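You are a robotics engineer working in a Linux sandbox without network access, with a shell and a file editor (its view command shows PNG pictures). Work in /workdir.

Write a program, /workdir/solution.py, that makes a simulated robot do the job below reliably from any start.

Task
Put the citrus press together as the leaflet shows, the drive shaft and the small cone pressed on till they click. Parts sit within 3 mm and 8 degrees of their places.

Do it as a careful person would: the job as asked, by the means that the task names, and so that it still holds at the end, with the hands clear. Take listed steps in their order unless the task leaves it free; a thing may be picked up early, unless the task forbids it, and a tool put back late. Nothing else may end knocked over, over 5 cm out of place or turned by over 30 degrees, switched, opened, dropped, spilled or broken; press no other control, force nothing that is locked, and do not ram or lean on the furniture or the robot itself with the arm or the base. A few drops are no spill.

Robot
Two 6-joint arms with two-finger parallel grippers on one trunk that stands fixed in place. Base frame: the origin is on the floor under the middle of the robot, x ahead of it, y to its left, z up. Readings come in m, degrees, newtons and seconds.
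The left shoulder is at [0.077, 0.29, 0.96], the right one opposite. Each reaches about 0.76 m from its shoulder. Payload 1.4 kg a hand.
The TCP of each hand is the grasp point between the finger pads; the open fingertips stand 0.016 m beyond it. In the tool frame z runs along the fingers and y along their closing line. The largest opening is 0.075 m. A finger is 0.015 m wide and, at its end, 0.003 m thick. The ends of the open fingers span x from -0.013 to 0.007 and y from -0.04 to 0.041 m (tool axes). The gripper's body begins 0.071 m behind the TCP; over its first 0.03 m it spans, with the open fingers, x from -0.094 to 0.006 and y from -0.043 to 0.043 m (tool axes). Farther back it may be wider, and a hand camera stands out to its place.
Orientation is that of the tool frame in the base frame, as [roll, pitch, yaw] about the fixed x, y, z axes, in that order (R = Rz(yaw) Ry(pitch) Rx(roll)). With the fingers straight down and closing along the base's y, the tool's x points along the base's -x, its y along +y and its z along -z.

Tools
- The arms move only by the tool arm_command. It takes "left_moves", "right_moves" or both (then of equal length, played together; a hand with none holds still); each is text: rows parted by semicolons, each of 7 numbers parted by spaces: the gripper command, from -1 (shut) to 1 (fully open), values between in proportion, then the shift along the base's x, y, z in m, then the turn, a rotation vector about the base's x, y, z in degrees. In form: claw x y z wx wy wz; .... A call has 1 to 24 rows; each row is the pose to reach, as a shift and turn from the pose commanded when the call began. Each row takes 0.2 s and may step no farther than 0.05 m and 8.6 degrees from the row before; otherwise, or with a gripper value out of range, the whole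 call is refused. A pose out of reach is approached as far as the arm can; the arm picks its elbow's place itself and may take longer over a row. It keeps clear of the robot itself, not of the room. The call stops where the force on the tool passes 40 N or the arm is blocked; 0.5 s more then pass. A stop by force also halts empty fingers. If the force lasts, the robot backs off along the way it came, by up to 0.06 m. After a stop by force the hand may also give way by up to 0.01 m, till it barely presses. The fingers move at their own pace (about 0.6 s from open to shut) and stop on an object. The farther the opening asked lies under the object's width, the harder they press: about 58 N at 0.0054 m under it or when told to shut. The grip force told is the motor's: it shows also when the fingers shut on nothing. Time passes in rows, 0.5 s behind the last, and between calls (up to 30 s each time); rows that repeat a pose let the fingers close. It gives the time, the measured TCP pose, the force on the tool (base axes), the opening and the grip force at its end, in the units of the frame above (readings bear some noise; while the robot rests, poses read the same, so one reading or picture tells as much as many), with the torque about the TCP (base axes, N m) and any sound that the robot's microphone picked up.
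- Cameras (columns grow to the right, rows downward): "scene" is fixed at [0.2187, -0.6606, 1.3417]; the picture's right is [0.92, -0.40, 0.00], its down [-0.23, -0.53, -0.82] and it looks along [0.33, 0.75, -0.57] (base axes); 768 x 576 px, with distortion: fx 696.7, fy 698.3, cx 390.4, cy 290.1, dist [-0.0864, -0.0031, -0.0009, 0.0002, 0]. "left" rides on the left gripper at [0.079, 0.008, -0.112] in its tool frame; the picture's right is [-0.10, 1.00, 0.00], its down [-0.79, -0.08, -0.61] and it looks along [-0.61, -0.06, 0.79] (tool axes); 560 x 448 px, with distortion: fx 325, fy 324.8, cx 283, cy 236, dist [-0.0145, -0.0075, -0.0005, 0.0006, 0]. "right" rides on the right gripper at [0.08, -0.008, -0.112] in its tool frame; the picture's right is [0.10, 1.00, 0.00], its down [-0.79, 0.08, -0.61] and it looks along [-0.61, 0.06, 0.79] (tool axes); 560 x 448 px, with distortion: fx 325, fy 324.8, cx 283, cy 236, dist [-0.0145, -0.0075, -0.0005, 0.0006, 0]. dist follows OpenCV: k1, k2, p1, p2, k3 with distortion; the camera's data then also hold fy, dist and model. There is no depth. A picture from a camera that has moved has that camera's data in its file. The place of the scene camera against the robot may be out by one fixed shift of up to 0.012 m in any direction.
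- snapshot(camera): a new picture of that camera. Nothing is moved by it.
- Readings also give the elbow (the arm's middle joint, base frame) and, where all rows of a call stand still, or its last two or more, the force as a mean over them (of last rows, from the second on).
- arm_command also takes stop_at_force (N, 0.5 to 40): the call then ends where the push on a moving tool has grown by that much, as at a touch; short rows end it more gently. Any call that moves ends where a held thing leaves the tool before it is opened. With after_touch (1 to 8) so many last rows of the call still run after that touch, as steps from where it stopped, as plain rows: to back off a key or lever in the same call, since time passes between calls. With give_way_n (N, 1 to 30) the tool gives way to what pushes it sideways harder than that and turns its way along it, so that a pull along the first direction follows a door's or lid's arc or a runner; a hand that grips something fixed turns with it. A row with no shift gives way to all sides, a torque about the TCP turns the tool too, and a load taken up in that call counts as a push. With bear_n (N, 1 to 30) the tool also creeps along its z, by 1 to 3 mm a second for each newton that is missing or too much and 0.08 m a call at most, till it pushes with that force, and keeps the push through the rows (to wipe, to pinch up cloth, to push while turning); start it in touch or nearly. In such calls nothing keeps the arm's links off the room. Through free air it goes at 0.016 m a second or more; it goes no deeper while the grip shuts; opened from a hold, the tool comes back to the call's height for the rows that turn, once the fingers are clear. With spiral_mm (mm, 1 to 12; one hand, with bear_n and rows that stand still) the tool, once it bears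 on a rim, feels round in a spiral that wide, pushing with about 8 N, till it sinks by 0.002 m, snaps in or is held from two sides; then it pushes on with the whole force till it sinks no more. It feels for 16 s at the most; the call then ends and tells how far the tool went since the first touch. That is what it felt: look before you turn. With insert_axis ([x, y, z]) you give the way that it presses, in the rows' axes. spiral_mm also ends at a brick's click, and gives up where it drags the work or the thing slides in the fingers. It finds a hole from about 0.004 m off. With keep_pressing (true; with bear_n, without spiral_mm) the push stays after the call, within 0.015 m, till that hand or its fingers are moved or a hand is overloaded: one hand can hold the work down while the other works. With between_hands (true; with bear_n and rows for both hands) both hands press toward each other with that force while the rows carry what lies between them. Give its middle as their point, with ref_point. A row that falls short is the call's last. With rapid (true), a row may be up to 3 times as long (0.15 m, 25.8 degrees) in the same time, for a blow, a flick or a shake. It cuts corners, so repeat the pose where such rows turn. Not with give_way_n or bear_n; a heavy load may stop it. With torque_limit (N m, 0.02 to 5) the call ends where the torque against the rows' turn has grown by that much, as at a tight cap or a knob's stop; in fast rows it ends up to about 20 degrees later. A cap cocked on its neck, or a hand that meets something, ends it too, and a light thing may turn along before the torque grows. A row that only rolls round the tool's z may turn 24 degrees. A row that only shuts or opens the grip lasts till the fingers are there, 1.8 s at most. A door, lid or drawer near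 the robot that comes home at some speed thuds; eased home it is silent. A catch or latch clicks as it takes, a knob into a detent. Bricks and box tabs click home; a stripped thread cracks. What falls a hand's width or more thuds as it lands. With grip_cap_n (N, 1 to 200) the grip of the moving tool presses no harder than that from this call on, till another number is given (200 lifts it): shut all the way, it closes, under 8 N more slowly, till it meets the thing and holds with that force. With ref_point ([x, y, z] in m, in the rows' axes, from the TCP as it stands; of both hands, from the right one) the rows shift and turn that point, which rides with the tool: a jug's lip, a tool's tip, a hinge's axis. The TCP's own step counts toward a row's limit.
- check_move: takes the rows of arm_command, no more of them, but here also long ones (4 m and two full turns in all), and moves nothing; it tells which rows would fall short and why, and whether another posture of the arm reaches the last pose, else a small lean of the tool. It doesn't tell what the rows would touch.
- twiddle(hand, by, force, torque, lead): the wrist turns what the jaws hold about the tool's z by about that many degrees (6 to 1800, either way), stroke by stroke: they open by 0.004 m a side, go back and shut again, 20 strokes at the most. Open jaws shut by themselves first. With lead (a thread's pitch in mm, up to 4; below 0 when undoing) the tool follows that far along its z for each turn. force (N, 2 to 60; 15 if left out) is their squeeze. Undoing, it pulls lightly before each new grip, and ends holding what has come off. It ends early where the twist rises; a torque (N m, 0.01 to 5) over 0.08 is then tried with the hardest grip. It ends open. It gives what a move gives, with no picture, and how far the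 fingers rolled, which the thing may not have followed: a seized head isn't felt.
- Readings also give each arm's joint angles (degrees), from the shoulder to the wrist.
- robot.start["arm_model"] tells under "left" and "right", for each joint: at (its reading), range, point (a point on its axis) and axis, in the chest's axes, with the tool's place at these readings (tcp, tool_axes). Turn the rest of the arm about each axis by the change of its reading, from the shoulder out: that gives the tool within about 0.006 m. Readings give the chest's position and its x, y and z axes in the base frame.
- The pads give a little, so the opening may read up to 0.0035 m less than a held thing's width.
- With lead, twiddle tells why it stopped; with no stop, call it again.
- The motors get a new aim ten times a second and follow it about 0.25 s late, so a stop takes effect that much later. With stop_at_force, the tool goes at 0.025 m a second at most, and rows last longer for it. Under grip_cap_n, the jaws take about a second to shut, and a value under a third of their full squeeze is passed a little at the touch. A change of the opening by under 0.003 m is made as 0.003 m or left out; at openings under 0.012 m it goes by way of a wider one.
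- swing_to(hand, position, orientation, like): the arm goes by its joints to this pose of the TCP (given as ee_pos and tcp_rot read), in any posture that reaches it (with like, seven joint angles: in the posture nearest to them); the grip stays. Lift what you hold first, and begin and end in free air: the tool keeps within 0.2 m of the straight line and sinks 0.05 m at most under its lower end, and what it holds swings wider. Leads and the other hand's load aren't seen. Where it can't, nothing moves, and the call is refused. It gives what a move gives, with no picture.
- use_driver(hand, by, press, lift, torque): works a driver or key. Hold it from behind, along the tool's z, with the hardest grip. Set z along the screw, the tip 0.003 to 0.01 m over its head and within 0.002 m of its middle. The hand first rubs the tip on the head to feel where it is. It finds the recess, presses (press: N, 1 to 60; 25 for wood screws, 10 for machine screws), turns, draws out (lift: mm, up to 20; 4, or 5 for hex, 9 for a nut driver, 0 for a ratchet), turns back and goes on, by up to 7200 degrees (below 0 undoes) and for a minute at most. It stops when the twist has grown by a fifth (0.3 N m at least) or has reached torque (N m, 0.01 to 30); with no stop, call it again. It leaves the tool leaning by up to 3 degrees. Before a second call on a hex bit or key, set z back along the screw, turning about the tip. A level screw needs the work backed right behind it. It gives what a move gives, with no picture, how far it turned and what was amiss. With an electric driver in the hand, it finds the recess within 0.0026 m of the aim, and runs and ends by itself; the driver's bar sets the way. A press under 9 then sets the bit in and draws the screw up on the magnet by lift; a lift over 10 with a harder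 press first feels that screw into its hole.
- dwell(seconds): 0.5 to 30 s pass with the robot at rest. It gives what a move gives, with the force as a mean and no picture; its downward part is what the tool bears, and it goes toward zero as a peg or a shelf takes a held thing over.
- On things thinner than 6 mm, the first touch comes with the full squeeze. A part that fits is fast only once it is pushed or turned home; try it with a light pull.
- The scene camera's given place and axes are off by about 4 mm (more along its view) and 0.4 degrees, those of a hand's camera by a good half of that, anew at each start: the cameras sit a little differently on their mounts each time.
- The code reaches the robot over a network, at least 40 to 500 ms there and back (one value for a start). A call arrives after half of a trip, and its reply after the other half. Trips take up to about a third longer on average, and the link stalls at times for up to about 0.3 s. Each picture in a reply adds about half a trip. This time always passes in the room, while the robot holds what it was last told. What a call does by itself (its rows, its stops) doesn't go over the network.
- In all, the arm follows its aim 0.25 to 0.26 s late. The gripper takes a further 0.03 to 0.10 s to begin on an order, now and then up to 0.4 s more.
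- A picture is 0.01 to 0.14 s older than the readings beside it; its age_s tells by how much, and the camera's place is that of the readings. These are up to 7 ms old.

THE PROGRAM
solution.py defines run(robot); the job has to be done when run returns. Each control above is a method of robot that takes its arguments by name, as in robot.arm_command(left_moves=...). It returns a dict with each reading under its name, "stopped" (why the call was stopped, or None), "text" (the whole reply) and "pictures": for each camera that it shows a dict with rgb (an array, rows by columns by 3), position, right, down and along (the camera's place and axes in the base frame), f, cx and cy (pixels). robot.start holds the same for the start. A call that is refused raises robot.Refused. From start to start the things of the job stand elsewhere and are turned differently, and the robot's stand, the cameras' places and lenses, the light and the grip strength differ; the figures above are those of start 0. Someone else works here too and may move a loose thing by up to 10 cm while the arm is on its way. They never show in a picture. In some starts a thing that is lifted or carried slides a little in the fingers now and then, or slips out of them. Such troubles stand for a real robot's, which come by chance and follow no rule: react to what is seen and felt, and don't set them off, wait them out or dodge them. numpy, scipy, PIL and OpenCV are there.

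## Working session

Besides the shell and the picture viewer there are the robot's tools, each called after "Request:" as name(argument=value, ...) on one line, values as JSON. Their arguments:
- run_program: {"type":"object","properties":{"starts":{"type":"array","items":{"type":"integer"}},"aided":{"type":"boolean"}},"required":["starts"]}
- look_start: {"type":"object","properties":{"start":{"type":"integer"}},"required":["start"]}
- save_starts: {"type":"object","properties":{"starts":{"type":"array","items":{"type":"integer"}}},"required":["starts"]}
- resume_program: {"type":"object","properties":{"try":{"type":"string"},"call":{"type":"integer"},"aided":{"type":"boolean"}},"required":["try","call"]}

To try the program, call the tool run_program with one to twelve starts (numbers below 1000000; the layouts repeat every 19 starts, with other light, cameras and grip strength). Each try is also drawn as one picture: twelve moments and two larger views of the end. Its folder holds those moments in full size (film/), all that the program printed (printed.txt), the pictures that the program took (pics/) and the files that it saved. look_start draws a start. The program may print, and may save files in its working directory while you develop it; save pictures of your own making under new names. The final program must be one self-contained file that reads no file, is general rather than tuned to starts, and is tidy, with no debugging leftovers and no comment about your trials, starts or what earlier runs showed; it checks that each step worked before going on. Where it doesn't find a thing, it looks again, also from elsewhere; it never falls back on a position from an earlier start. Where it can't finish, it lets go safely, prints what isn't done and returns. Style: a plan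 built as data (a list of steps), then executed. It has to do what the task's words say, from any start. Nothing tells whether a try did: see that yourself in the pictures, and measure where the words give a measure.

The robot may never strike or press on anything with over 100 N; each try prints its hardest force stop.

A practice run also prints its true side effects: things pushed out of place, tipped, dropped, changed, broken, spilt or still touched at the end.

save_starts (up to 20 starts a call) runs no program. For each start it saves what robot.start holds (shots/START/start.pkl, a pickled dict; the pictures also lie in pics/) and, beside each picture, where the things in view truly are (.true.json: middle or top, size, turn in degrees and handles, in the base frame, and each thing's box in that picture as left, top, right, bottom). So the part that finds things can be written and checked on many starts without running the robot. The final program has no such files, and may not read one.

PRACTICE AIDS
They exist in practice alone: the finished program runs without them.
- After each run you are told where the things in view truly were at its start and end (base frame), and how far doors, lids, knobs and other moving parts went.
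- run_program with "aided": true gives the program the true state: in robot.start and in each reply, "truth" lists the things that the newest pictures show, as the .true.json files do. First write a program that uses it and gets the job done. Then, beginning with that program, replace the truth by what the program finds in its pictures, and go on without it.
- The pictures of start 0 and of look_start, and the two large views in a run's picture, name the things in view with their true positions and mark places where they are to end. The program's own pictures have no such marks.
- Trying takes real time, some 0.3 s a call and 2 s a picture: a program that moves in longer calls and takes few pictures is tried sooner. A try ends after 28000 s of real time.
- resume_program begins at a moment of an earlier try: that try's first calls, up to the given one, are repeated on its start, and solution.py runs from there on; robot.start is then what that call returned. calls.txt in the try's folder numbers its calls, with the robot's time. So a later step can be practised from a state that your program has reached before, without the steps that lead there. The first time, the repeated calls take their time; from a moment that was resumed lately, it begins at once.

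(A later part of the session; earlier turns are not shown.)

```bash
cd /workdir; wc -l dev/src/*.py; cat dev/src/10_math.py dev/src/20_shapes.py
```

```text
  179 dev/src/10_math.py
  191 dev/src/20_shapes.py
  174 dev/src/30_belief.py
  356 dev/src/40_vision.py
  274 dev/src/50_plan.py
  198 dev/src/60_rig.py
  452 dev/src/70_job.py
 1824 total
"""Puts the citrus press together as its leaflet shows.

The arms' readings are too coarse for the fits, so the program keeps a Kalman
filter of the arms' errors and the parts' poses, and feeds it by fitting edge
models of the parts to the pictures. PLAN lists the assembly steps; each one is
picked, set in its place and then checked by eye.
"""
import copy
import re
from collections import Counter
from contextlib import suppress
from dataclasses import dataclass, replace
from functools import cached_property
from itertools import product

import cv2
import numpy as np
from scipy.spatial import ConvexHull
from scipy.spatial.transform import Rotation

MM = 0.001
DEG = np.pi / 180
X, Y, Z = np.eye(3)
TABLE = 0.74


class Trouble(Exception):
    """Something went otherwise than planned; the step is taken up again from what is seen then."""


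# ---------------------------------------------------------------- poses

def pose(position=(0, 0, 0), rotvec=(0, 0, 0)):
    T = np.eye(4)
    T[:3, :3] = cv2.Rodrigues(np.array(rotvec, float))[0]
    T[:3, 3] = position
    return T


def turn(axis, degrees):
    return pose(rotvec=axis * degrees * DEG)


def rotvec(T):
    return Rotation.from_matrix(T[:3, :3]).as_rotvec()


def offset(T):
    """The shift and the rotation vector of a pose, as six numbers."""
    return np.r_[T[:3, 3], rotvec(T)]


def inverse(T):
    return np.linalg.inv(T)


def gap(start, end):
    """The shift and the turn from one pose to another, in the room's axes."""
    return np.r_[end[:3, 3] - start[:3, 3], rotvec(end @ inverse(start))]


def moved(T, step):
    return pose(T[:3, 3] + step[:3], step[3:]) @ pose(rotvec=rotvec(T))


def raised(T, height):
    return pose(height * Z) @ T


def carry(T, points):
    return points @ T[:3, :3].T + T[:3, 3]


def adjoint(T):
    """Takes a small shift and turn from the frame T to the frame that T is given in."""
    A = np.zeros((6, 6))
    A[:3, :3] = A[3:, 3:] = T[:3, :3]
    A[:3, 3:] = np.cross(T[:3, 3], T[:3, :3].T).T
    return A


def heading(T):
    return np.arctan2(T[1, 0] - T[0, 1], T[0, 0] + T[1, 1]) / DEG


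def upright(T):
    return pose(T[:3, 3], heading(T) * DEG * Z)


def tilt(T):
    return np.arccos(np.clip(T[2, 2], -1, 1)) / DEG


def wrap(degrees, period=360):
    return (degrees + period / 2) % period - period / 2


def variance(side, height, lean, spin):
    """Covariance of a pose from standard deviations in mm and degrees."""
    return np.diag(np.square([side * MM, side * MM, height * MM, lean * DEG, lean * DEG, spin * DEG]))


# ---------------------------------------------------------------- arm kinematics

SIDE = {'left': 1, 'right': -1}
OTHER = {'left': 'right', 'right': 'left'}
JOINT_LOW = np.array([-148, -88, 16, -88, 2, -118.0])
JOINT_HIGH = np.array([173, 118, 175, 88, 178, 118.0])
UPPER_ARM, FOREARM, WRIST = np.array([0, 0, 0.264]), np.array([0.245, 0, 0.06]), np.array([0, 0, -0.074])
FLANGE_TO_TCP = pose((-0.044, 0, -0.1663)) @ turn(Y, 180)
FULL_OPENING = 0.075
STIFFNESS = np.array([80, 80, 80, 10, 10, 10]) * DEG       # N m for each degree that a joint trails its command


def shoulder(hand):
    return np.array([0.06, 0.3 * SIDE[hand], 0.96])


def joint_axes(hand):
    return -SIDE[hand] * Z, Y, Y, Y, SIDE[hand] * X, SIDE[hand] * Z


def link_poses(hand, joints):
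    """The frames of the six joints and of the TCP."""
    links = shoulder(hand), 0.02 * X, UPPER_ARM, FOREARM, WRIST, (0, 0, 0)
    frames = [np.eye(4)]
    for link, axis, angle in zip(links, joint_axes(hand), joints - np.array([0, 0, 90, 90, 90, 0])):
        frames.append(frames[-1] @ pose(link, axis * angle * DEG))
    return frames[1:] + [frames[-1] @ FLANGE_TO_TCP]


def joint_twists(hand, links):
    """For each joint, the shift and turn that it gives the tool, in the room's frame."""
    axes = np.array([T[:3, :3] @ axis for T, axis in zip(links, joint_axes(hand))])
    return np.c_[np.cross([T[:3, 3] for T in links[:6]], axes), axes]


def between(hand, start, goal, stride):
    """Joint angles from start to goal, so close that the TCP steps no farther than stride and 6 degrees."""
    path = [link_poses(hand, joints)[-1] for joints in np.linspace(start, goal, 7)]
    steps = np.array([gap(a, b) for a, b in zip(path, path[1:])]).reshape(-1, 2, 3)
    count = 6 * (np.linalg.norm(steps, axis=2) / (stride, 6 * DEG)).max()
    return np.linspace(start, goal, int(count) + 2)[1:]


def joints_for(hand, tcp):
    """Joint angles for a TCP pose; out of reach, the elbow's angle falls below its range."""
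    flange = tcp @ inverse(FLANGE_TO_TCP)
    wrist = flange[:3, 3] - shoulder(hand)
    swing = np.arctan2(wrist[1], wrist[0]) / DEG
    G = turn(Z, -swing) @ flange
    pitch, roll, spin = np.arctan2(G[0, 2], G[2, 2]), -np.arcsin(G[1, 2]), np.arctan2(G[1, 0], G[1, 1])
    out = np.hypot(wrist[0], wrist[1]) - 0.02 - WRIST[2] * np.sin(pitch)
    up = wrist[2] - WRIST[2] * np.cos(pitch)
    upper, fore = UPPER_ARM[2], np.linalg.norm(FOREARM)
    bend = np.arccos(np.clip((out ** 2 + up ** 2 - upper ** 2 - fore ** 2) / (2 * upper * fore), -1, 1))
    lift = np.arctan2(out, up) - np.arctan2(fore * np.sin(bend), upper + fore * np.cos(bend))
    elbow = bend + np.arctan2(FOREARM[2], FOREARM[0])
    side = SIDE[hand]
    return np.array([-side * swing * DEG, lift, elbow, pitch + np.pi - lift - elbow,
                     np.pi / 2 + side * roll, side * spin]) / DEG


def joint_room(joints):
    """Degrees left to the nearest joint limit; an arm close to stretched counts as close to one."""
    room = np.minimum(joints - JOINT_LOW, JOINT_HIGH - joints)
    room[2] *= 0.4
    return room.min()


def hand_pose(position, yaw, lean):
    """Fingers down, closing across the direction yaw and leaning forward along it."""
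    return pose(position, Z * yaw * DEG) @ turn(Y, 180 - lean)


def bearing(hand, point):
    return np.arctan2(point[1] - shoulder(hand)[1], point[0] - shoulder(hand)[0]) / DEG


# ---------------------------------------------------------------- shapes (given in mm)

def box(xs, ys, zs, yaw=0):
    return carry(turn(Z, yaw), np.array([(x, y, z) for x in xs for y in ys for z in zs], float))


def box_edges(*boxes):
    return [b[[i, i + k]] for b in boxes for i in range(8) for k in (1, 2, 4) if not i & k]


def arc(radius, height, start, end, count):
    angles = np.linspace(start, end, count) * DEG
    return np.c_[radius * np.cos(angles), radius * np.sin(angles), np.full(count, height)]


class Shape:
    """A turned body with convex blocks on it.

    A row of the profile holds radius, height, how well that circle shows as an edge, and how
    well the outline from there to the next row does. Lines are further edges that show.
    """

    def __init__(self, profile=(), blocks=(), lines=(), clear=False, grow=0.0):
        rows = np.array(profile, float).reshape(-1, 4)
        self.profile, self.circle_weight, self.side_weight = rows[:, :2] * MM, rows[:, 2], rows[:, 3]
        steps = np.diff(self.profile, axis=0)
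        self.normals = steps[:, ::-1] * (1, -1) / np.linalg.norm(steps, axis=1)[:, None]
        self.hulls = [ConvexHull(np.array(block) * MM) for block in blocks]
        self.planes = [np.unique(hull.equations.round(7), axis=0) for hull in self.hulls]
        self.segments = np.array([pair for line in lines for pair in zip(line[:-1], line[1:])]).reshape(-1, 2, 3) * MM
        self.clear, self.grow = clear, grow * MM
        self.corners = corners = np.vstack([arc(r, z, 0, 315, 8) for r, z in self.profile] + [h.points for h in self.hulls])
        self.middle = (corners.min(0) + corners.max(0)) / 2
        self.size = np.linalg.norm(corners - self.middle, axis=1).max()
        self.height = corners[:, 2].max()
        self.radius = self.profile[:, 0].max(initial=0)
        self.reach = np.hypot(corners[:, 0], corners[:, 1]).max()

    def edges(self, eye, spacing):
        """Points on the edges as seen from eye: places, directions, weights, and which are on lines."""
        found = []
        for (r, z), weight in zip(self.profile, self.circle_weight):
            if weight:
                points = arc(r, z, 0, 360, int(np.clip(2 * np.pi * r / spacing, 12, 100)) + 1)[1:]
                found.append((points, np.cross(Z, points) / r, weight, False))
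        straight = [(a, b, 1.0, True) for a, b in self.segments]
        distance, azimuth = np.hypot(eye[0], eye[1]) + 1e-9, np.arctan2(eye[1], eye[0])
        for i in np.nonzero(self.side_weight)[0]:
            (r0, z0), (r1, z1), (nr, nz) = self.profile[i], self.profile[i + 1], self.normals[i]
            cosine = (r0 - nz * (eye[2] - z0) / nr) / distance
            if abs(cosine) < 1:
                for angle in azimuth + np.arccos(cosine) * np.array([1, -1]):
                    out = np.array([np.cos(angle), np.sin(angle), 0])
                    straight.append((r0 * out + z0 * Z, r1 * out + z1 * Z, self.side_weight[i], False))
        for a, b, weight, is_line in straight:
            length = np.linalg.norm(b - a)
            count = int(np.clip(length / spacing * (1.4 if is_line else 1), 1, 24))
            along = (np.arange(count)[:, None] + 1) / (count + 1)
            found.append((a + along * (b - a), np.tile((b - a) / length, (count, 1)), weight, is_line))
        return (np.vstack([f[0] for f in found]), np.vstack([f[1] for f in found]),
                *(np.concatenate([np.full(len(f[0]), f[k]) for f in found]) for k in (2, 3)))

    def hides(self, points, eye):
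        """Which of the points lie behind this shape, seen from eye."""
        length = np.linalg.norm(eye - points, axis=1)
        rays = (eye - points) / length[:, None]
        hit = np.zeros(len(points), bool)
        miss = np.linalg.norm(np.cross(self.middle - points, rays), axis=1)
        near = np.nonzero(miss < self.size + self.grow)[0]
        if len(near):
            with np.errstate(all='ignore'):
                if len(self.profile) and not self.clear:
                    hit[near] = self.profile_hit(points[near], rays[near])
                for planes in self.planes:
                    rate = rays[near] @ planes[:, :3].T
                    t = (self.grow - 0.2 * MM - planes[:, 3] - points[near] @ planes[:, :3].T) / rate
                    enter = np.where(rate < 0, t, 0).max(1)
                    leave = np.where(rate >= 0, t, np.inf).min(1)
                    hit[near] |= (enter < leave) & (leave < length[near])
        return hit

    def profile_hit(self, points, rays):
        pp, pr, rr = ((a[:, :2] * b[:, :2]).sum(1) for a, b in ((points, points), (points, rays), (rays, rays)))
        outward = np.r_[self.normals[:1], self.normals[:-1] + self.normals[1:], self.normals[-1:]].clip(-1, 1)
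        core = self.profile - 0.2 * MM * outward
        hit = np.zeros(len(points), bool)
        for (r0, z0), (r1, z1), nz in zip(core[:-1], core[1:], self.normals[:, 1]):
            if abs(nz) > 0.99:
                t = (z0 - points[:, 2]) / rays[:, 2]
                square = pp + 2 * t * pr + t * t * rr
                hit |= (t > 0.6 * MM) & ((square - r0 ** 2) * (square - r1 ** 2) < 0)
                continue
            slope = (r1 - r0) / (z1 - z0)
            e, g = r0 + slope * (points[:, 2] - z0), slope * rays[:, 2]
            a, b, c = rr - g * g, pr - e * g, pp - e * e
            root = np.sqrt(b * b - a * c)
            for t in ((root - b) / a, (-root - b) / a):
                z = points[:, 2] + t * rays[:, 2]
                hit |= (t > 0.6 * MM) & ((z - z0) * (z - z1) < 0)
        return hit

    def distance(self, points):
        """Distance of each point from the surface, negative inside."""
        best = np.full(len(points), np.inf)
        if len(self.profile):
            spot = np.c_[np.hypot(points[:, 0], points[:, 1]), points[:, 2]][:, None]
            start, step = self.profile, np.roll(self.profile, -1, axis=0) - self.profile
            along = (((spot - start) * step).sum(2) / (step ** 2).sum(1)).clip(0, 1)
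            best = np.linalg.norm(spot - start - along[..., None] * step, axis=2).min(1)
            with np.errstate(all='ignore'):
                level = (spot[..., 1] - start[:, 1]) / step[:, 1]
                crossed = (level >= 0) & (level < 1) & (start[:, 0] + level * step[:, 0] > spot[..., 0])
            best[crossed.sum(1) % 2 == 1] *= -1
        for planes in self.planes:
            best = np.minimum(best, (points @ planes[:, :3].T + planes[:, 3]).max(1))
        return best

    def skin(self, spacing):
        """Points spread over the surface."""
        points = [arc(r, z, 0, 360, int(7 * r / spacing) + 3) for r, z in self.profile]
        for hull in self.hulls:
            for corners in hull.points[hull.simplices]:
                n = int(np.ptp(corners, axis=0).max() / spacing * 1.5) + 1
                points.append(np.array([(i, j, n - i - j) for i in range(n + 1) for j in range(n + 1 - i)]) @ corners / n)
        points = np.vstack(points)
        return points[np.unique(np.rint(points / spacing), axis=0, return_index=True)[1]]


def finger(side):
    def section(z, back, thick):
        return box((back, 7), (0, side * thick), (z,))
    tip, neck, knee, root = section(15.5, -5.5, 2.8), section(-11.4, -28, 7.5), section(-30, -46, 15), section(-57, -94, 26)
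    outer = np.array([(6.5, 2.9, 14.6), (6.5, 7.5, -11.4), (7, 25.9, -57)]) * (1, side, 1)
    inner = np.array([(6.8, 0.4, 16.6), (-5.7, -0.3, 14.6), (-38.2, 1.2, -22)]) * (1, side, 1)
    return Shape(blocks=[np.r_[tip, neck], np.r_[neck, knee], np.r_[knee, root, section(-72, -94, 26)]],
                 lines=[outer, inner], grow=1.2)


FINGERS = {1: finger(1), -1: finger(-1)}
PALM = Shape(blocks=[box((-94, 8), (-52, 52), (-100, -61)), box((-80, -8), (-36, 36), (-205, -100))], grow=2)
CAMERA = Shape(blocks=[carry(turn(Y, -38), box((-12, 12), (-21, 21), (-12, 12))) + (88, 0, -124),
                       box((-8, 80), (-6, 6), (-150, -135))], grow=2)
ARM_LINKS = {1: Shape(blocks=[box((-40, 40), (-45, 45), (-40, 304))], grow=8),
             2: Shape(blocks=[box((-40, 280), (-40, 40), (-10, 100))], grow=8),
             3: Shape(blocks=[box((-45, 45), (-40, 40), (-110, 35))], grow=8)}
STAND = Shape(blocks=[np.r_[box((-80, 172), (-420, 420), (828, 892)), box((-80, 150), (-420, 420), (740,))]])

STUB = box((-4, 4), (-4, 4), (50, 63))
LABEL_ENDS = list(np.stack([arc(55.2, height, -121, -59, 2) for height in (16, 30)], 1))
SQUARE = box((-5, 5), (-5, 5), (66.3, 90.3))
HANDLE = [box((47, 71.8), (-6.8, 6.8), (36.3, 42)), box((65.8, 71.2), (-6.8, 6.8), (12.2, 36.3))]
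BLADES = [box(xs, (-1.4, 1.4), zs, yaw) for yaw in (0, 90, 180, 270)
          for xs, zs in (((12, 27), (15, 24)), ((14.6, 37), (0, 15)))]
WIPER_HOLE = arc(7.5, 27, 45, 405, 5)

SHAPES = {
    'base': Shape([(0, 0, 0, 0), (51, 0, 0, 0), (55.1, 6, 1, 1), (55.1, 40, 0, 1), (53, 50, 0, 1), (53, 57, 1, 0),
                   (50.3, 57, .5, 0), (48.7, 54.8, .5, 0), (48.7, 50, 1, 0), (0, 50, 0, 0)],
                  [STUB], box_edges(STUB) + LABEL_ENDS),
    'shaft holder': Shape([(0, 0, 0, 0), (26, 0, 1, 1), (26, 5.2, 1, 0), (13.8, 5.2, 1, 1), (13.8, 22, 1, 0),
                           (10.4, 22, 1, 0), (10.4, 5, 0, 0), (0, 5, 0, 0)]),
    'drive shaft': Shape([(0, 0, 0, 0), (9, 0, 1, 1), (9, 66.3, 1, 0), (0, 66.3, 0, 0)], [SQUARE], box_edges(SQUARE)),
    'seal ring': Shape([(13.8, 0, 0, 0), (15.05, 0.3, 1, 1), (15.05, 9.4, .7, 0), (13.8, 10.7, .7, 0),
                        (10.7, 10.7, .7, 0), (9.5, 9.4, .5, 0), (9.5, 4.5, 1, 0)]),
    'jug': Shape([(15.7, 0, 0, 0), (48, 0, 0, 0), (48, 3.5, 1, 1), (48, 51.6, 1, 0), (45.3, 51.6, 1, 0),
                  (45.3, 3.5, 1, 0), (18.6, 3.5, 0, 1), (18.6, 43.6, 1, 0), (15.6, 43.6, 1, 0), (15.6, 3.5, 1, 0)],
                 HANDLE, box_edges(*HANDLE), clear=True),
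    'strainer': Shape([(9.7, 0, 0, 0), (43.5, 0, 1, 0), (44.5, 7, 0, 0), (50.8, 7, 1, 1), (50.8, 23.7, 1, 0),
                       (48, 23.7, 1, 0), (48, 10, 1, 0), (40.4, 10, 1, 0), (40.4, 3, 0, 0), (13.2, 3, 1, 1),
                       (13.2, 18, 1, 0), (9.6, 18, 1, 0), (9.6, 0.1, 0, 0)]),
    'wiper': Shape([(5.4, 15, 0, 0), (12, 15, 1, 1), (12, 27, 1, 0), (5.4, 27, 0, 0)],
                   BLADES, box_edges(*BLADES) + [WIPER_HOLE]),
    'small cone': Shape([(0, 0, 0, 0), (24.5, 0, 1, 0), (24.5, 2.8, 1, 0), (21, 2.8, 1, 1), (21, 13.6, 1, .4),
                         (16.3, 23, 0, .4), (9.1, 33, 0, .4), (2.8, 38, 0, 0), (0, 38, 0, 0)]),
    'large cone': Shape([(0, 0, 0, 0), (29, 0, 1, 1), (29, 12.2, 1, .4), (23.8, 26, 0, .4), (14.1, 41, 0, .4),
                         (3.5, 49.5, 0, 0), (0, 49.5, 0, 0)]),
    'dust cover': Shape([(0, 0, 0, 0), (45, 0, 1, 0), (47, 9, 0, 0), (51.3, 10.2, 1, 0), (47.3, 10.2, 1, 1),
                         (47.3, 62.2, 1, 1), (35, 78.3, 1, 0), (11, 78.3, 1, 1), (11, 92.4, 1, 0), (9.2, 94.4, 1, 0),
                         (0, 94.4, 0, 0)], clear=True),
    'yoghurt dome': Shape([(0, 0, 0, 0), (92.5, 0, .5, .5), (92.5, 49.5, 1, 0), (82, 63, 1, 0), (12.5, 63, 0, 1),
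                           (12.5, 84, 1, 0), (0, 84, 0, 0)], clear=True),
}


def arm_bodies(hand, joints, tcp, opening):
    """The shapes of one arm with their poses."""
    links = link_poses(hand, joints)
    return ([(FINGERS[side], tcp @ pose(side * opening / 2 * Y)) for side in FINGERS] + [(PALM, tcp), (CAMERA, tcp)]
            + [(shape, links[i]) for i, shape in ARM_LINKS.items()])
```

```bash
cd /workdir; cat dev/src/30_belief.py dev/src/40_vision.py
```

```text
# ---------------------------------------------------------------- what is known, and how well

JOINT_ERRORS = np.array([0.8, 1.2, 1.2, 2.5, 2.5, 2.5, 0.08]) * DEG
SWING_PLAY = 0.21 * DEG
PINCH = pose((0.002, 0, 0.01))
SAG = variance(2.5, 2.5, 0.5, 0.5)


class Belief:
    """An iterated Kalman filter over a tree of frames.

    Each frame has a pose in its parent's frame and six error terms. The root of an arm has seven
    instead: the offsets of its joints and the play of the first one.
    """

    def __init__(self):
        self.parent, self.local, self.slot = {}, {}, {}
        self.joints, self.slack, self.opening = {}, {}, {}
        self.cov = np.zeros((0, 0))

    def copy(self):
        twin = copy.copy(self)
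        twin.__dict__ = {key: value.copy() for key, value in self.__dict__.items()}
        return twin

    def put(self, name, parent, local, cov):
        """Adds a frame, or starts it afresh."""
        if name not in self.slot:
            self.slot[name] = slice(len(self.cov), len(self.cov) + len(cov))
            self.cov = np.pad(self.cov, (0, len(cov)))
        slot = self.slot[name]
        self.parent[name], self.local[name] = parent, local
        self.cov[slot] = self.cov[:, slot] = 0
        self.cov[slot, slot] = cov

    def forget(self, name):
        self.parent.pop(name, None)

    def knows(self, name):
        return name in self.parent and (self.parent[name] is None or self.knows(self.parent[name]))

    def loosen(self, name, cov):
        self.cov[self.slot[name], self.slot[name]] += cov

    def add_arm(self, hand, tcp, opening):
        self.put(hand + ' arm', None, np.r_[np.zeros(6), SWING_PLAY], np.diag(JOINT_ERRORS ** 2))
        self.put(hand, hand + ' arm', np.eye(4), SAG)
        self.joints[hand], self.slack[hand], self.opening[hand] = joints_for(hand, tcp), 0.0, opening

    def follow(self, hand, tcp, opening):
        """Takes in new readings. The part of the error that depends on the posture fades with the motion."""
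        joints = joints_for(hand, tcp)
        step = joints - self.joints[hand]
        self.opening[hand] = opening
        if np.abs(step).max() < 0.02:
            return
        slack = np.clip(self.slack[hand] - step[0] / 0.3, -0.5, 0.5)
        kept = np.exp(-0.5 * step @ step / 50 ** 2)
        slot = self.slot[hand]
        self.cov[slot] *= kept
        self.cov[:, slot] *= kept
        self.loosen(hand, SAG * (1 - kept ** 2) + variance(0.25 + 0.4 * abs(slack - self.slack[hand]), 0.25, 0.06, 0.1))
        rest = offset(self.local[hand]) * kept
        self.local[hand], self.joints[hand], self.slack[hand] = pose(rest[:3], rest[3:]), joints, slack

    def joint_errors(self, hand):
        errors = self.local[hand + ' arm'] / DEG
        return errors[:6] + np.eye(6)[0] * errors[6] * self.slack[hand]

    def reading_for(self, hand, tcp):
        """The joint readings at which the TCP truly has this pose."""
        return joints_for(hand, tcp @ inverse(self.local[hand])) - self.joint_errors(hand)

    def tcp_at(self, hand, joints):
        return link_poses(hand, joints + self.joint_errors(hand))[-1] @ self.local[hand]

    def linearised(self, name):
        """A frame's pose in the room and how each error term moves it."""
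        slope = np.zeros((6, len(self.cov)))
        if name is None:
            return np.eye(4), slope
        if name.endswith(' arm'):
            hand = name.split()[0]
            links = link_poses(hand, self.joints[hand] + self.joint_errors(hand))
            twists = joint_twists(hand, links)
            slope[:, self.slot[name]] = np.r_[twists, twists[:1] * self.slack[hand]].T
            return links[-1], slope
        T, slope = self.linearised(self.parent[name])
        T = T @ self.local[name]
        slope[:, self.slot[name]] += adjoint(T)
        return T, slope

    def relative(self, name, frame):
        """The pose of name in frame, and how the error terms move it in its own axes."""
        (T, slope), (origin, origin_slope) = self.linearised(name), self.linearised(frame)
        return inverse(origin) @ T, adjoint(inverse(T)) @ (slope - origin_slope)

    def where(self, name, frame=None):
        if frame:
            return inverse(self.where(frame)) @ self.where(name)
        if name in SIDE:
            return self.tcp_at(name, self.joints[name])
        if name and name not in self.parent:
            raise Trouble(f'the {name} is not where it was')
        return self.where(self.parent[name]) @ self.local[name] if name else np.eye(4)

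    def doubt(self, name, frame):
        slope = self.relative(name, frame)[1]
        return slope @ self.cov @ slope.T

    def attach(self, name, parent):
        """Lets a frame ride with another parent from now on."""
        local, slope = self.relative(name, parent)
        change = np.eye(len(self.cov))
        change[self.slot[name]] = slope
        self.parent[name], self.local[name], self.cov = parent, local, change @ self.cov @ change.T

    def respin(self, name, degrees):
        """Turns a frame about its own axis."""
        change = np.eye(len(self.cov))
        change[self.slot[name], self.slot[name]] = adjoint(turn(Z, -degrees))
        self.local[name], self.cov = self.local[name] @ turn(Z, degrees), change @ self.cov @ change.T

    def grip(self, name, hand):
        """Lets a thing ride with the hand, whose fingers have centred it between them."""
        self.attach(name, hand)
        local = self.local[name] = self.local[name].copy()
        pinch = local[:3, 3] + local[:3, 2] * (inverse(local) @ PINCH)[2, 3]
        local[1, 3] -= pinch[1]
        self.loosen(name, variance(0.3, 0.3, 0.7, 1.5))

    def sliding(self, name, shift, pivot):
        """The doubt that comes of a held thing's sliding, mostly downward, and pivoting between the pads."""
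        change = adjoint(inverse(self.local[name]) @ PINCH)
        spread = np.diag(np.square([0.3 * shift * MM, 0.3 * MM, 0.3 * shift * MM, 0.2 * DEG, pivot * DEG, 0.2 * DEG]))
        down = self.where(self.parent[name])[2, :3] * (1, 0, 1) * shift * MM
        spread[:3, :3] += np.outer(down, down)
        return change @ spread @ change.T

    def shifted(self, errors):
        twin = self.copy()
        for name in self.parent:
            e = errors[self.slot[name]]
            twin.local[name] = self.local[name] + e if len(e) == 7 else self.local[name] @ pose(e[:3], e[3:])
        return twin

    def told(self, name, frame, at, info, pull=np.zeros(6), noise=np.zeros((6, 6)), rounds=3):
        """The belief after a measurement of name in frame, given in information form round the pose at.

        Also gives the squared Mahalanobis length of the change.
        """
        errors, result = np.zeros(len(self.cov)), self
        for _ in range(rounds):
            T, slope = result.relative(name, frame)
            cross = self.cov @ slope.T
            blend = np.linalg.inv(np.eye(6) + info @ (slope @ cross + noise))
            force = blend @ (pull - info @ (offset(inverse(at) @ T) - slope @ errors))
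            errors = cross @ force
            result = self.shifted(errors)
        cov = self.cov - cross @ blend @ info @ cross.T
        result.cov = (cov + cov.T) / 2
        return result, force @ slope @ errors

    def things(self):
        return [name for name in SHAPES if self.knows(name)]

    def bodies(self):
        """Every shape that can hide or be hit, as (owner, shape, pose)."""
        found = [(name, SHAPES[name], self.where(name)) for name in self.things()] + [('stand', STAND, np.eye(4))]
        for hand, joints in self.joints.items():
            found += [(hand, shape, T) for shape, T in arm_bodies(hand, joints, self.where(hand), self.opening[hand])]
        return found


# ---------------------------------------------------------------- pictures

# Log ratios red/green and green/blue with their spreads, then the range of log brightness against the table's.
COLOURS = {
    'wood': (0.21, 0.29, 0.07, 0.09, -9, 9),
    'red': (1.0, 0.13, 0.3, 0.22, -9, 9),
    'orange': (0.55, 0.62, 0.17, 0.22, -9, 9),
    'yellow': (0.2, 1.3, 0.14, 0.4, -9, 9),
    'green': (-0.36, 0.8, 0.22, 0.35, -9, 9),
    'white': (0.01, 0.03, 0.07, 0.09, 0.1, 9),
    'glass': (0.05, 0.08, 0.07, 0.09, -0.6, 0.45),
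    'dark': (0.07, 0.08, 0.14, 0.16, -9, -0.35),
}
# Level slices through each thing that show its colour: colour, inner and outer radius, height.
SLICES = {
    'base': [('white', 8, 45, 51)],
    'shaft holder': [('white', 15, 25, 5)],
    'drive shaft': [('dark', 0, 6, 30), ('dark', 0, 6, 55), ('dark', 0, 4, 78)],
    'seal ring': [('red', 10.5, 14, 8)],
    'jug': [('glass', 0, 44, 20)],
    'strainer': [('green', 40, 49, 12), ('green', 12, 40, 4)],
    'wiper': [('orange', 7, 11, 24)],
    'small cone': [('green', 0, 18, 12)],
    'large cone': [('yellow', 0, 25, 12)],
    'dust cover': [('glass', 0, 44, 40), ('white', 0, 8, 88)],
    'yoghurt dome': [('glass', 0, 85, 25), ('white', 0, 9, 80)],
}
# Things that aren't round: the turn after which they look the same, and coloured spots that tell their heading.
HEADINGS = {
    'base': (360, None, None),
    'drive shaft': (90, 'dark', arc(7, 90.6, 45, 315, 4)),
    'jug': (360, 'green', np.array([(x, y, 42.3) for x in (54, 61, 68) for y in (-4.5, 0, 4.5)])),
    'wiper': (90, 'orange', np.r_[arc(20, 24.4, 0, 270, 4), arc(25, 24.4, 0, 270, 4), arc(34, 15.4, 0, 270, 4)]),
}
# How much of its outline a thing usually shows where it is.
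SHARPNESS = {'base': .7, 'strainer': .68, 'large cone': .7, 'seal ring': .66, 'small cone': .66, 'wiper': .54,
             'shaft holder': .68, 'drive shaft': .6, 'jug': .42, 'dust cover': .48, 'yoghurt dome': .42,
             'left': .8, 'right': .8}
LOOKALIKE = {'jug': 'dust cover', 'dust cover': 'jug'}
TRACKED, FOUND = 0.6, 0.75
HEADING_STEP = 5
SQUASH = 0.05       # how much narrower the ring is between the fingers
CELL = 2 * MM
GRID = np.stack(np.meshgrid(np.arange(0.1, 0.8, CELL), np.arange(-0.42, 0.42, CELL), [TABLE], indexing='ij'), -1)[:, :, 0]
FIT_NOISE = variance(0.12, 0.12, 0.12, 0.3)
LYING_LOOSE = variance(7, 0.2, 0.1, 8)


@dataclass
class Outline:
    """The visible edge points of a thing in a picture."""
    pixels: np.ndarray
    normals: np.ndarray
    weights: np.ndarray
    on_line: np.ndarray
    flow: np.ndarray        # how each pixel moves with the thing's pose

    def slopes(self):
        return np.einsum('ni,nij->nj', self.normals, self.flow)


class View:
    """One picture, and the ways to find and measure things in it."""

    def __init__(self, camera, picture):
        self.camera, self.lens, self.data = camera, camera + ' lens', picture
        rgb = picture['rgb'].astype(np.float32)
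        self.image = cv2.GaussianBlur(rgb, (0, 0), 0.6)
        soft = cv2.GaussianBlur(rgb, (0, 0), 1.0)
        self.gx, self.gy = cv2.Sobel(soft, -1, 1, 0, scale=0.125), cv2.Sobel(soft, -1, 0, 1, scale=0.125)
        logs = np.log(self.image + 8)
        self.tone = np.dstack([logs[..., 0] - logs[..., 1], logs[..., 1] - logs[..., 2], logs.mean(2)])
        wood = self.likeness(self.tone, 'wood') > 0.7
        self.tone[..., 2] -= np.median(self.tone[..., 2][wood]) if wood.sum() > 2000 else 4.8

    @staticmethod
    def likeness(tone, colour):
        a, b, spread_a, spread_b, darkest, brightest = COLOURS[colour]
        gap = ((tone[..., 0] - a) / spread_a) ** 2 + ((tone[..., 1] - b) / spread_b) ** 2
        gap += ((tone[..., 2] - tone[..., 2].clip(darkest, brightest)) / 0.12) ** 2
        return 1 / (1 + (gap / 2) ** 2)

    def pixel(self, points):
        depth = np.maximum(points[..., 2], 1e-3)
        x, y = points[..., 0] / depth, points[..., 1] / depth
        k1, k2, p1, p2 = self.data['dist'][:4]
        r2 = np.minimum(x * x + y * y, 2)
        gain = 1 + k1 * r2 + k2 * r2 * r2
        return np.stack([self.data['f'] * (x * gain + 2 * p1 * x * y + p2 * (r2 + 2 * x * x)) + self.data['cx'],
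                         self.data['fy'] * (y * gain + p1 * (r2 + 2 * y * y) + 2 * p2 * x * y) + self.data['cy']], -1)

    @staticmethod
    def sample(image, pixels):
        at = pixels.reshape(len(pixels), -1, 2).astype(np.float32)
        values = cv2.remap(image, at[..., 0], at[..., 1], cv2.INTER_CUBIC, borderMode=cv2.BORDER_REPLICATE)
        return values.reshape(*pixels.shape[:-1], -1)

    def framed(self, pixels):
        return ((pixels > 3) & (pixels < np.array(self.image.shape[1::-1]) - 4)).all(-1)

    def visible(self, belief, name, points, through_itself=False):
        """Which points of a thing are in the picture with nothing known before them."""
        lens, T = belief.where(self.lens), belief.where(name)
        points = carry(T, points)
        seen = self.framed(self.pixel(carry(inverse(lens), points)))
        for owner, shape, frame in belief.bodies():
            own_camera = owner == self.camera and shape is CAMERA
            if seen.any() and not own_camera and not (through_itself and owner == name):
                into = inverse(frame)
                seen[seen] = ~shape.hides(carry(into, points[seen]), carry(into, lens[:3, 3]))
        return seen

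    def outline(self, belief, name):
        T = belief.where(name, self.lens)
        spacing = 4 * np.linalg.norm(T[:3, 3]) / self.data['f']
        if name in SIDE:
            both = [FINGERS[side].edges(Z, spacing) for side in FINGERS]
            points, along, weights, on_line = (np.concatenate(pair) for pair in zip(*both))
            points[:, 1] += np.repeat(list(FINGERS), len(points) // 2) * belief.opening[name] / 2
        else:
            points, along, weights, on_line = SHAPES[name].edges(inverse(T)[:3, 3], spacing)
        seen = self.visible(belief, name, points, through_itself=name in SIDE)
        if seen.sum() < 12:
            return None
        points, along = points[seen], along[seen]
        if name == 'seal ring' and belief.parent[name] in SIDE:
            across = belief.local[name][1, :3]
            points = points - SQUASH * np.outer(points @ across, across)
        pixels = self.pixel(carry(T, points))
        flow = np.stack([(self.pixel(carry(T, points + 1e-5 * e)) - pixels) * 1e5 for e in (X, Y, Z)], 2)
        tangents = np.einsum('nij,nj->ni', flow, along)
        normals = tangents[:, ::-1] * (-1, 1) / (np.linalg.norm(tangents, axis=1)[:, None] + 1e-9)
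        return Outline(pixels, normals, weights[seen], on_line[seen],
                       np.concatenate([flow, np.cross(points[:, None], flow)], 2))

    def match(self, outline, window):
        """For each edge point, how far along its normal the picture's edge lies, and how surely."""
        steps = np.arange(-np.ceil(2.5 * window) - 1.5, np.ceil(2.5 * window) + 1.6, 0.5)
        across = outline.pixels[:, None] + steps[:, None] * outline.normals[:, None]
        tangents = outline.normals[:, None, ::-1] * (1, -1)
        profile = sum(self.sample(self.image, across + k * tangents) for k in (-1, 0, 1)) / 3
        rise = np.linalg.norm(profile[:, 2:] - profile[:, :-2], axis=2)
        a, b, c = rise[:, :-2], rise[:, 1:-1], rise[:, 2:]
        peak = (b > a) & (b >= c)
        places = steps[2:-2] + peak * 0.25 * (a - c) / np.minimum(a - 2 * b + c, -1e-3)
        strength = peak * b * b / (b * b + 36) * np.sqrt(b / (rise.max(1, keepdims=True) + 1e-6))
        strength *= np.exp(-0.5 * (places / window) ** 2)
        total = strength.sum(1)
        return (strength * places).sum(1) / (total + 1e-9), total / (total + 0.15)

    def edginess(self, pixels, normals, reach=0):
        """How clearly the picture has an edge across each normal, for every shift up to reach pixels."""
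        steps = np.arange(-reach, reach + 1)
        u, v = np.rint(pixels).astype(int).T
        rows = (v[:, None, None] + steps[:, None]).clip(0, self.image.shape[0] - 1)
        columns = (u[:, None, None] + steps).clip(0, self.image.shape[1] - 1)
        gx, gy, (nx, ny) = self.gx[rows, columns], self.gy[rows, columns], normals.T.astype(np.float32)[..., None, None, None]
        across, along = ((gx * nx + gy * ny) ** 2).sum(3), ((gx * ny - gy * nx) ** 2).sum(3)
        return across / (across + 4 * along + 16)

    def colour_share(self, belief, name, colour, points, through_itself=True):
        """How much the visible ones of these points have the colour, and how many are visible."""
        points = points[self.visible(belief, name, points, through_itself)]
        if not len(points):
            return 0.0, 0
        tone = self.sample(self.tone, self.pixel(carry(belief.where(name, self.lens), points)))
        return self.likeness(tone, colour).mean(), len(points)

    def told(self, belief, guess, name, outline, gaps, sureness, window):
        """The belief after measuring the gaps between the picture's edges and the outline of the guess."""
        weights = outline.weights * sureness
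        weights = weights / (1 + weights.sum() / 50) / (0.55 * window) ** 2
        slopes = outline.slopes()
        return belief.told(name, self.lens, guess.where(name, self.lens), slopes.T @ (slopes * weights[:, None]),
                           slopes.T @ (weights * gaps), FIT_NOISE, rounds=2)

    def refine(self, belief, guess, name, windows):
        """Pulls the outline onto the picture's edges. Gives the new belief and the quality of the fit."""
        for window in windows:
            outline = self.outline(guess, name)
            if outline is None:
                return belief, 0.0
            gaps, sureness = self.match(outline, window)
            guess, surprise = self.told(belief, guess, name, outline, gaps, sureness, window)
        fitting = self.edginess(outline.pixels, outline.normals)[:, 0, 0] * np.exp(-0.5 * (gaps / 0.7) ** 2)
        share = fitting @ outline.weights / (outline.weights.sum() + 2)
        return guess, share / SHARPNESS[name] / (1 + (surprise / 40) ** 2)

    def fit(self, belief, name):
        """Seeks a thing as far round its believed place as the doubt allows. Gives the belief and the quality."""
        outline = self.outline(belief, name)
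        if outline is None:
            return belief, None
        doubt = belief.doubt(name, self.lens)
        flow = outline.flow.mean(0)
        spread = flow @ doubt @ flow.T + np.eye(2)
        slopes = outline.slopes() - outline.normals @ flow
        warp = np.sqrt(np.einsum('ni,ij,nj->n', slopes, doubt, slopes).mean())
        windows = [w for w in (4, 3, 2.2, 1.6) if w < 1.5 * warp] + [1.5, 1.2, 0.9, 0.7, 0.7]
        reach = int(min(3 * np.sqrt(spread.diagonal().max()), 60))
        if reach < 5:
            return self.refine(belief, belief, name, windows)
        some = slice(None, None, 1 + len(outline.pixels) // 120)
        score = np.average(self.edginess(outline.pixels[some], outline.normals[some], reach), 0, outline.weights[some])
        score = cv2.GaussianBlur(score, (0, 0), np.clip(warp / 2, 0.3, 2))
        shifts = np.dstack(np.meshgrid(*[np.arange(-reach, reach + 1)] * 2))
        score /= 1 + (np.einsum('rci,ij,rcj->rc', shifts, np.linalg.inv(spread), shifts) / 16) ** 2
        results = []
        for row, column in peaks(score, 3, 3, 0.75):
            gaps = outline.normals @ shifts[row, column]
            guess = self.told(belief, belief, name, outline, gaps, 1.0, 2 + 3 * warp)[0]
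            results.append(self.refine(belief, guess, name, windows))
        return max(results, key=lambda result: result[1], default=(belief, 0.0))

    def colour_fit(self, belief, name):
        """How far a thing has its own colours, with the table's round it, from 0 to 1."""
        shares = [self.colour_share(belief, name, colour, slice_points(*disc)) for colour, *disc in SLICES[name]]
        own = np.mean([share for share, count in shares if count] or [1.0])
        around = arc(SHAPES[name].radius / MM + 7, 0, 0, 350, 36) * MM
        wood, count = self.colour_share(belief, name, 'wood', around, through_itself=False)
        return min(1, own / 0.6) * (1 if belief.parent[name] or count < 6 else min(1, wood / 0.35))

    def shown(self, belief, name):
        """The share of a thing that is in the picture with nothing else before it."""
        return self.visible(belief, name, SHAPES[name].corners, through_itself=True).mean()

    def bare(self, belief, name):
        """How much bare table shows where a thing should be."""
        wood, count = self.colour_share(belief, name, 'wood', slice_points(*SLICES[name][0][1:]))
        return wood * min(1, count / 16)

    def socket_heading(self, belief, name):
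        """The heading of the dark square in a thing's underside, from its fourth moment; None if there is none."""
        spots = np.add.outer(*np.outer((1, 1j), np.arange(-11, 11.1, 0.25)))
        points = np.dstack([spots.real, spots.imag, np.zeros(spots.shape)]) * MM
        green = self.sample(self.image, self.pixel(carry(belief.where(name, self.lens), points)))[..., 1]
        dark = ((np.percentile(green, 60) - green) / (np.percentile(green, 60) - green.min() + 1) * 1.4 - 0.2).clip(0, 1)
        area = dark.sum() / 16
        moment = (dark * (spots - np.average(spots, weights=dark + 1e-9)) ** 4).sum() / 16
        return np.angle(-moment) / 4 / DEG if 60 < area < 160 and abs(moment) > area ** 3 / 150 else None

    def label_votes(self, belief):
        """For each heading of the base, how much darker than the rest of the wall its label's place then is."""
        back = turn(Z, -heading(belief.where('base')))
        rows = [carry(back, arc(55.6, height, 0, 360, 360 // HEADING_STEP + 1)[:-1]) * MM for height in (11, 20, 26, 36)]
        pixels = self.pixel(carry(belief.where('base', self.lens), np.array(rows)))
        seen = np.all([self.visible(belief, 'base', row) for row in rows], axis=0)
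        seen &= np.linalg.norm(pixels[0] - pixels[3], axis=1) > 6
        light = self.sample(self.tone, pixels)[..., 2]
        dark = seen * ((light[[0, 3]].min(0) - light[1:3].mean(0)) / 0.1 - 1).clip(-1, 1)
        return 2 * sum(np.roll(dark, behind // HEADING_STEP) for behind in range(60, 121, HEADING_STEP))

    def heading_votes(self, belief, name):
        """For each heading of the thing in the room, how much the picture of it and its riders speaks for it."""
        angles = np.arange(0, HEADINGS[name][0], HEADING_STEP) - heading(belief.where(name))
        guess, votes = belief.copy(), self.label_votes(belief) if name == 'base' else np.zeros(len(angles))
        for member, (period, colour, spots) in HEADINGS.items():
            if name in (member, belief.parent.get(member)):
                for k, angle in enumerate(angles[:period // HEADING_STEP]):
                    guess.local[name] = belief.local[name] @ turn(Z, angle)
                    outline = self.outline(guess, member)
                    if outline and outline.on_line.any():
                        edges = self.edginess(outline.pixels[outline.on_line], outline.normals[outline.on_line]) - 0.3
                        share, count = self.colour_share(guess, member, colour, spots * MM, False) if colour else (0, 0)
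                        marks = (share - 0.4) * count / len(spots) * len(edges) / 2 if count else 0
                        votes[k::period // HEADING_STEP] += edges.sum() + marks
        return votes

    def candidates(self, belief, name, level):
        """Places on the table over which, at a level, the picture shows the thing's colours and circles."""
        into = inverse(belief.where(self.lens))

        def plan_view(image, height):
            pixels = self.pixel(carry(into, GRID + (level + height) * Z))
            return self.sample(image, pixels) * self.framed(pixels)[..., None].astype(np.float32)

        shape = SHAPES[name]
        steps = np.arange(-int(shape.radius / CELL) - 2, int(shape.radius / CELL) + 3) * CELL
        dx, dy = np.meshgrid(steps, steps, indexing='ij')
        radius, angle = np.hypot(dx, dy), np.arctan2(dy, dx)
        colour_score = circle_score = 0
        for colour, inner, outer, height in SLICES[name]:
            disc = (radius >= inner * MM) & (radius <= outer * MM)
            colour_score += cv2.filter2D(self.likeness(plan_view(self.tone, height * MM), colour), -1, disc / disc.sum())
        for (r, z), weight in zip(shape.profile, shape.circle_weight):
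            if weight:
                above = plan_view(self.image, z)
                gx, gy = cv2.Sobel(above, -1, 0, 1, scale=0.125), cv2.Sobel(above, -1, 1, 0, scale=0.125)
                norm = (gx * gx + gy * gy).sum(2) + 16
                ring = np.exp(-0.5 * ((radius - r) / CELL) ** 2)
                ring *= weight / shape.circle_weight.sum() / ring.sum()
                circle_score += cv2.filter2D((gx * gx - gy * gy).sum(2) / norm, -1, ring * np.cos(2 * angle))
                circle_score += cv2.filter2D(2 * (gx * gy).sum(2) / norm, -1, ring * np.sin(2 * angle))
        score = colour_score / len(SLICES[name]) * (circle_score + 0.1)
        for other in belief.things():
            if other != name and belief.parent[other] is None:
                apart = np.linalg.norm(GRID[..., :2] - belief.where(other)[:2, 3], axis=2)
                score[apart < SHAPES[other].radius + shape.radius - 12 * MM] = 0
        return [GRID[spot] for spot in peaks(score, 4, 4, 0.4) if score[spot] > 0.03]

    def try_at(self, belief, name, parent, local, cov):
        """Fits a thing that may be near the given pose. Gives the belief and the quality."""
        trial, mark = belief.copy(), landmark(belief, name)
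        trial.put(name, parent, local, cov)
        fitted, quality = self.fit(trial, mark)
        if quality and name in HEADINGS:
            spin = self.heading_votes(fitted, name).argmax() * HEADING_STEP - heading(trial.where(name))
            trial.put(name, parent, local @ turn(Z, spin), cov)
            fitted, quality = self.fit(trial, mark)
        return fitted, quality and quality * self.colour_fit(fitted, mark) * min(1, self.shown(fitted, mark) / 0.55)

    def find(self, belief, name):
        """Seeks a thing anywhere on the table. Gives the belief and the quality."""
        mark = landmark(belief, name)
        places = self.candidates(belief, mark, 0 if mark == name else belief.local[mark][2, 3])
        results = [self.try_at(belief, name, None, pose(place), LYING_LOOSE) for place in places]
        fitted, quality = max(results, key=lambda result: result[1] or 0, default=(belief, 0.0))
        if quality and name in LOOKALIKE and not belief.knows(LOOKALIKE[name]):
            quality *= quality > (self.try_at(belief, LOOKALIKE[name], None, fitted.where(name), LYING_LOOSE)[1] or 0)
        return fitted, quality


def landmark(belief, name):
    """What a thing is best known by: the strainer covers the base once it is on."""
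    return 'strainer' if belief.parent.get('strainer') == name else name


def slice_points(inner, outer, height):
    return MM * np.vstack([arc(r, height, 0, 330, 12) for r in np.linspace(inner, outer, 3)])


def peaks(score, count, apart, share):
    """The highest local maxima of a map that reach a share of its top, as (row, column)."""
    score = score.astype(np.float32)
    tops = (score >= cv2.dilate(score, np.ones((2 * apart + 1,) * 2))) & (score > share * score.max())
    return sorted(zip(*np.nonzero(tops)), key=lambda spot: -score[spot])[:count]


def read_pose(reading, hand):
    return pose(reading[hand + '_ee_pos'], Rotation.from_euler('xyz', reading[hand + '_tcp_rot'], degrees=True).as_rotvec())


def first_belief(start):
    belief = Belief()
    for camera, picture in start['pictures'].items():
        axes = np.array([picture['right'], picture['down'], picture['along']]).T
        lens = pose(picture['position'], Rotation.from_matrix(axes).as_rotvec())
        if camera in SIDE:
            tcp = read_pose(start, camera)
            belief.add_arm(camera, tcp, start[camera + '_grip_width'])
            belief.put(camera + ' lens', camera, inverse(tcp) @ lens, variance(2.2, 2.2, 0.2, 0.2))
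        else:
            belief.put(camera + ' lens', None, lens, variance(7, 8, 0.4, 0.4))
    return belief
```

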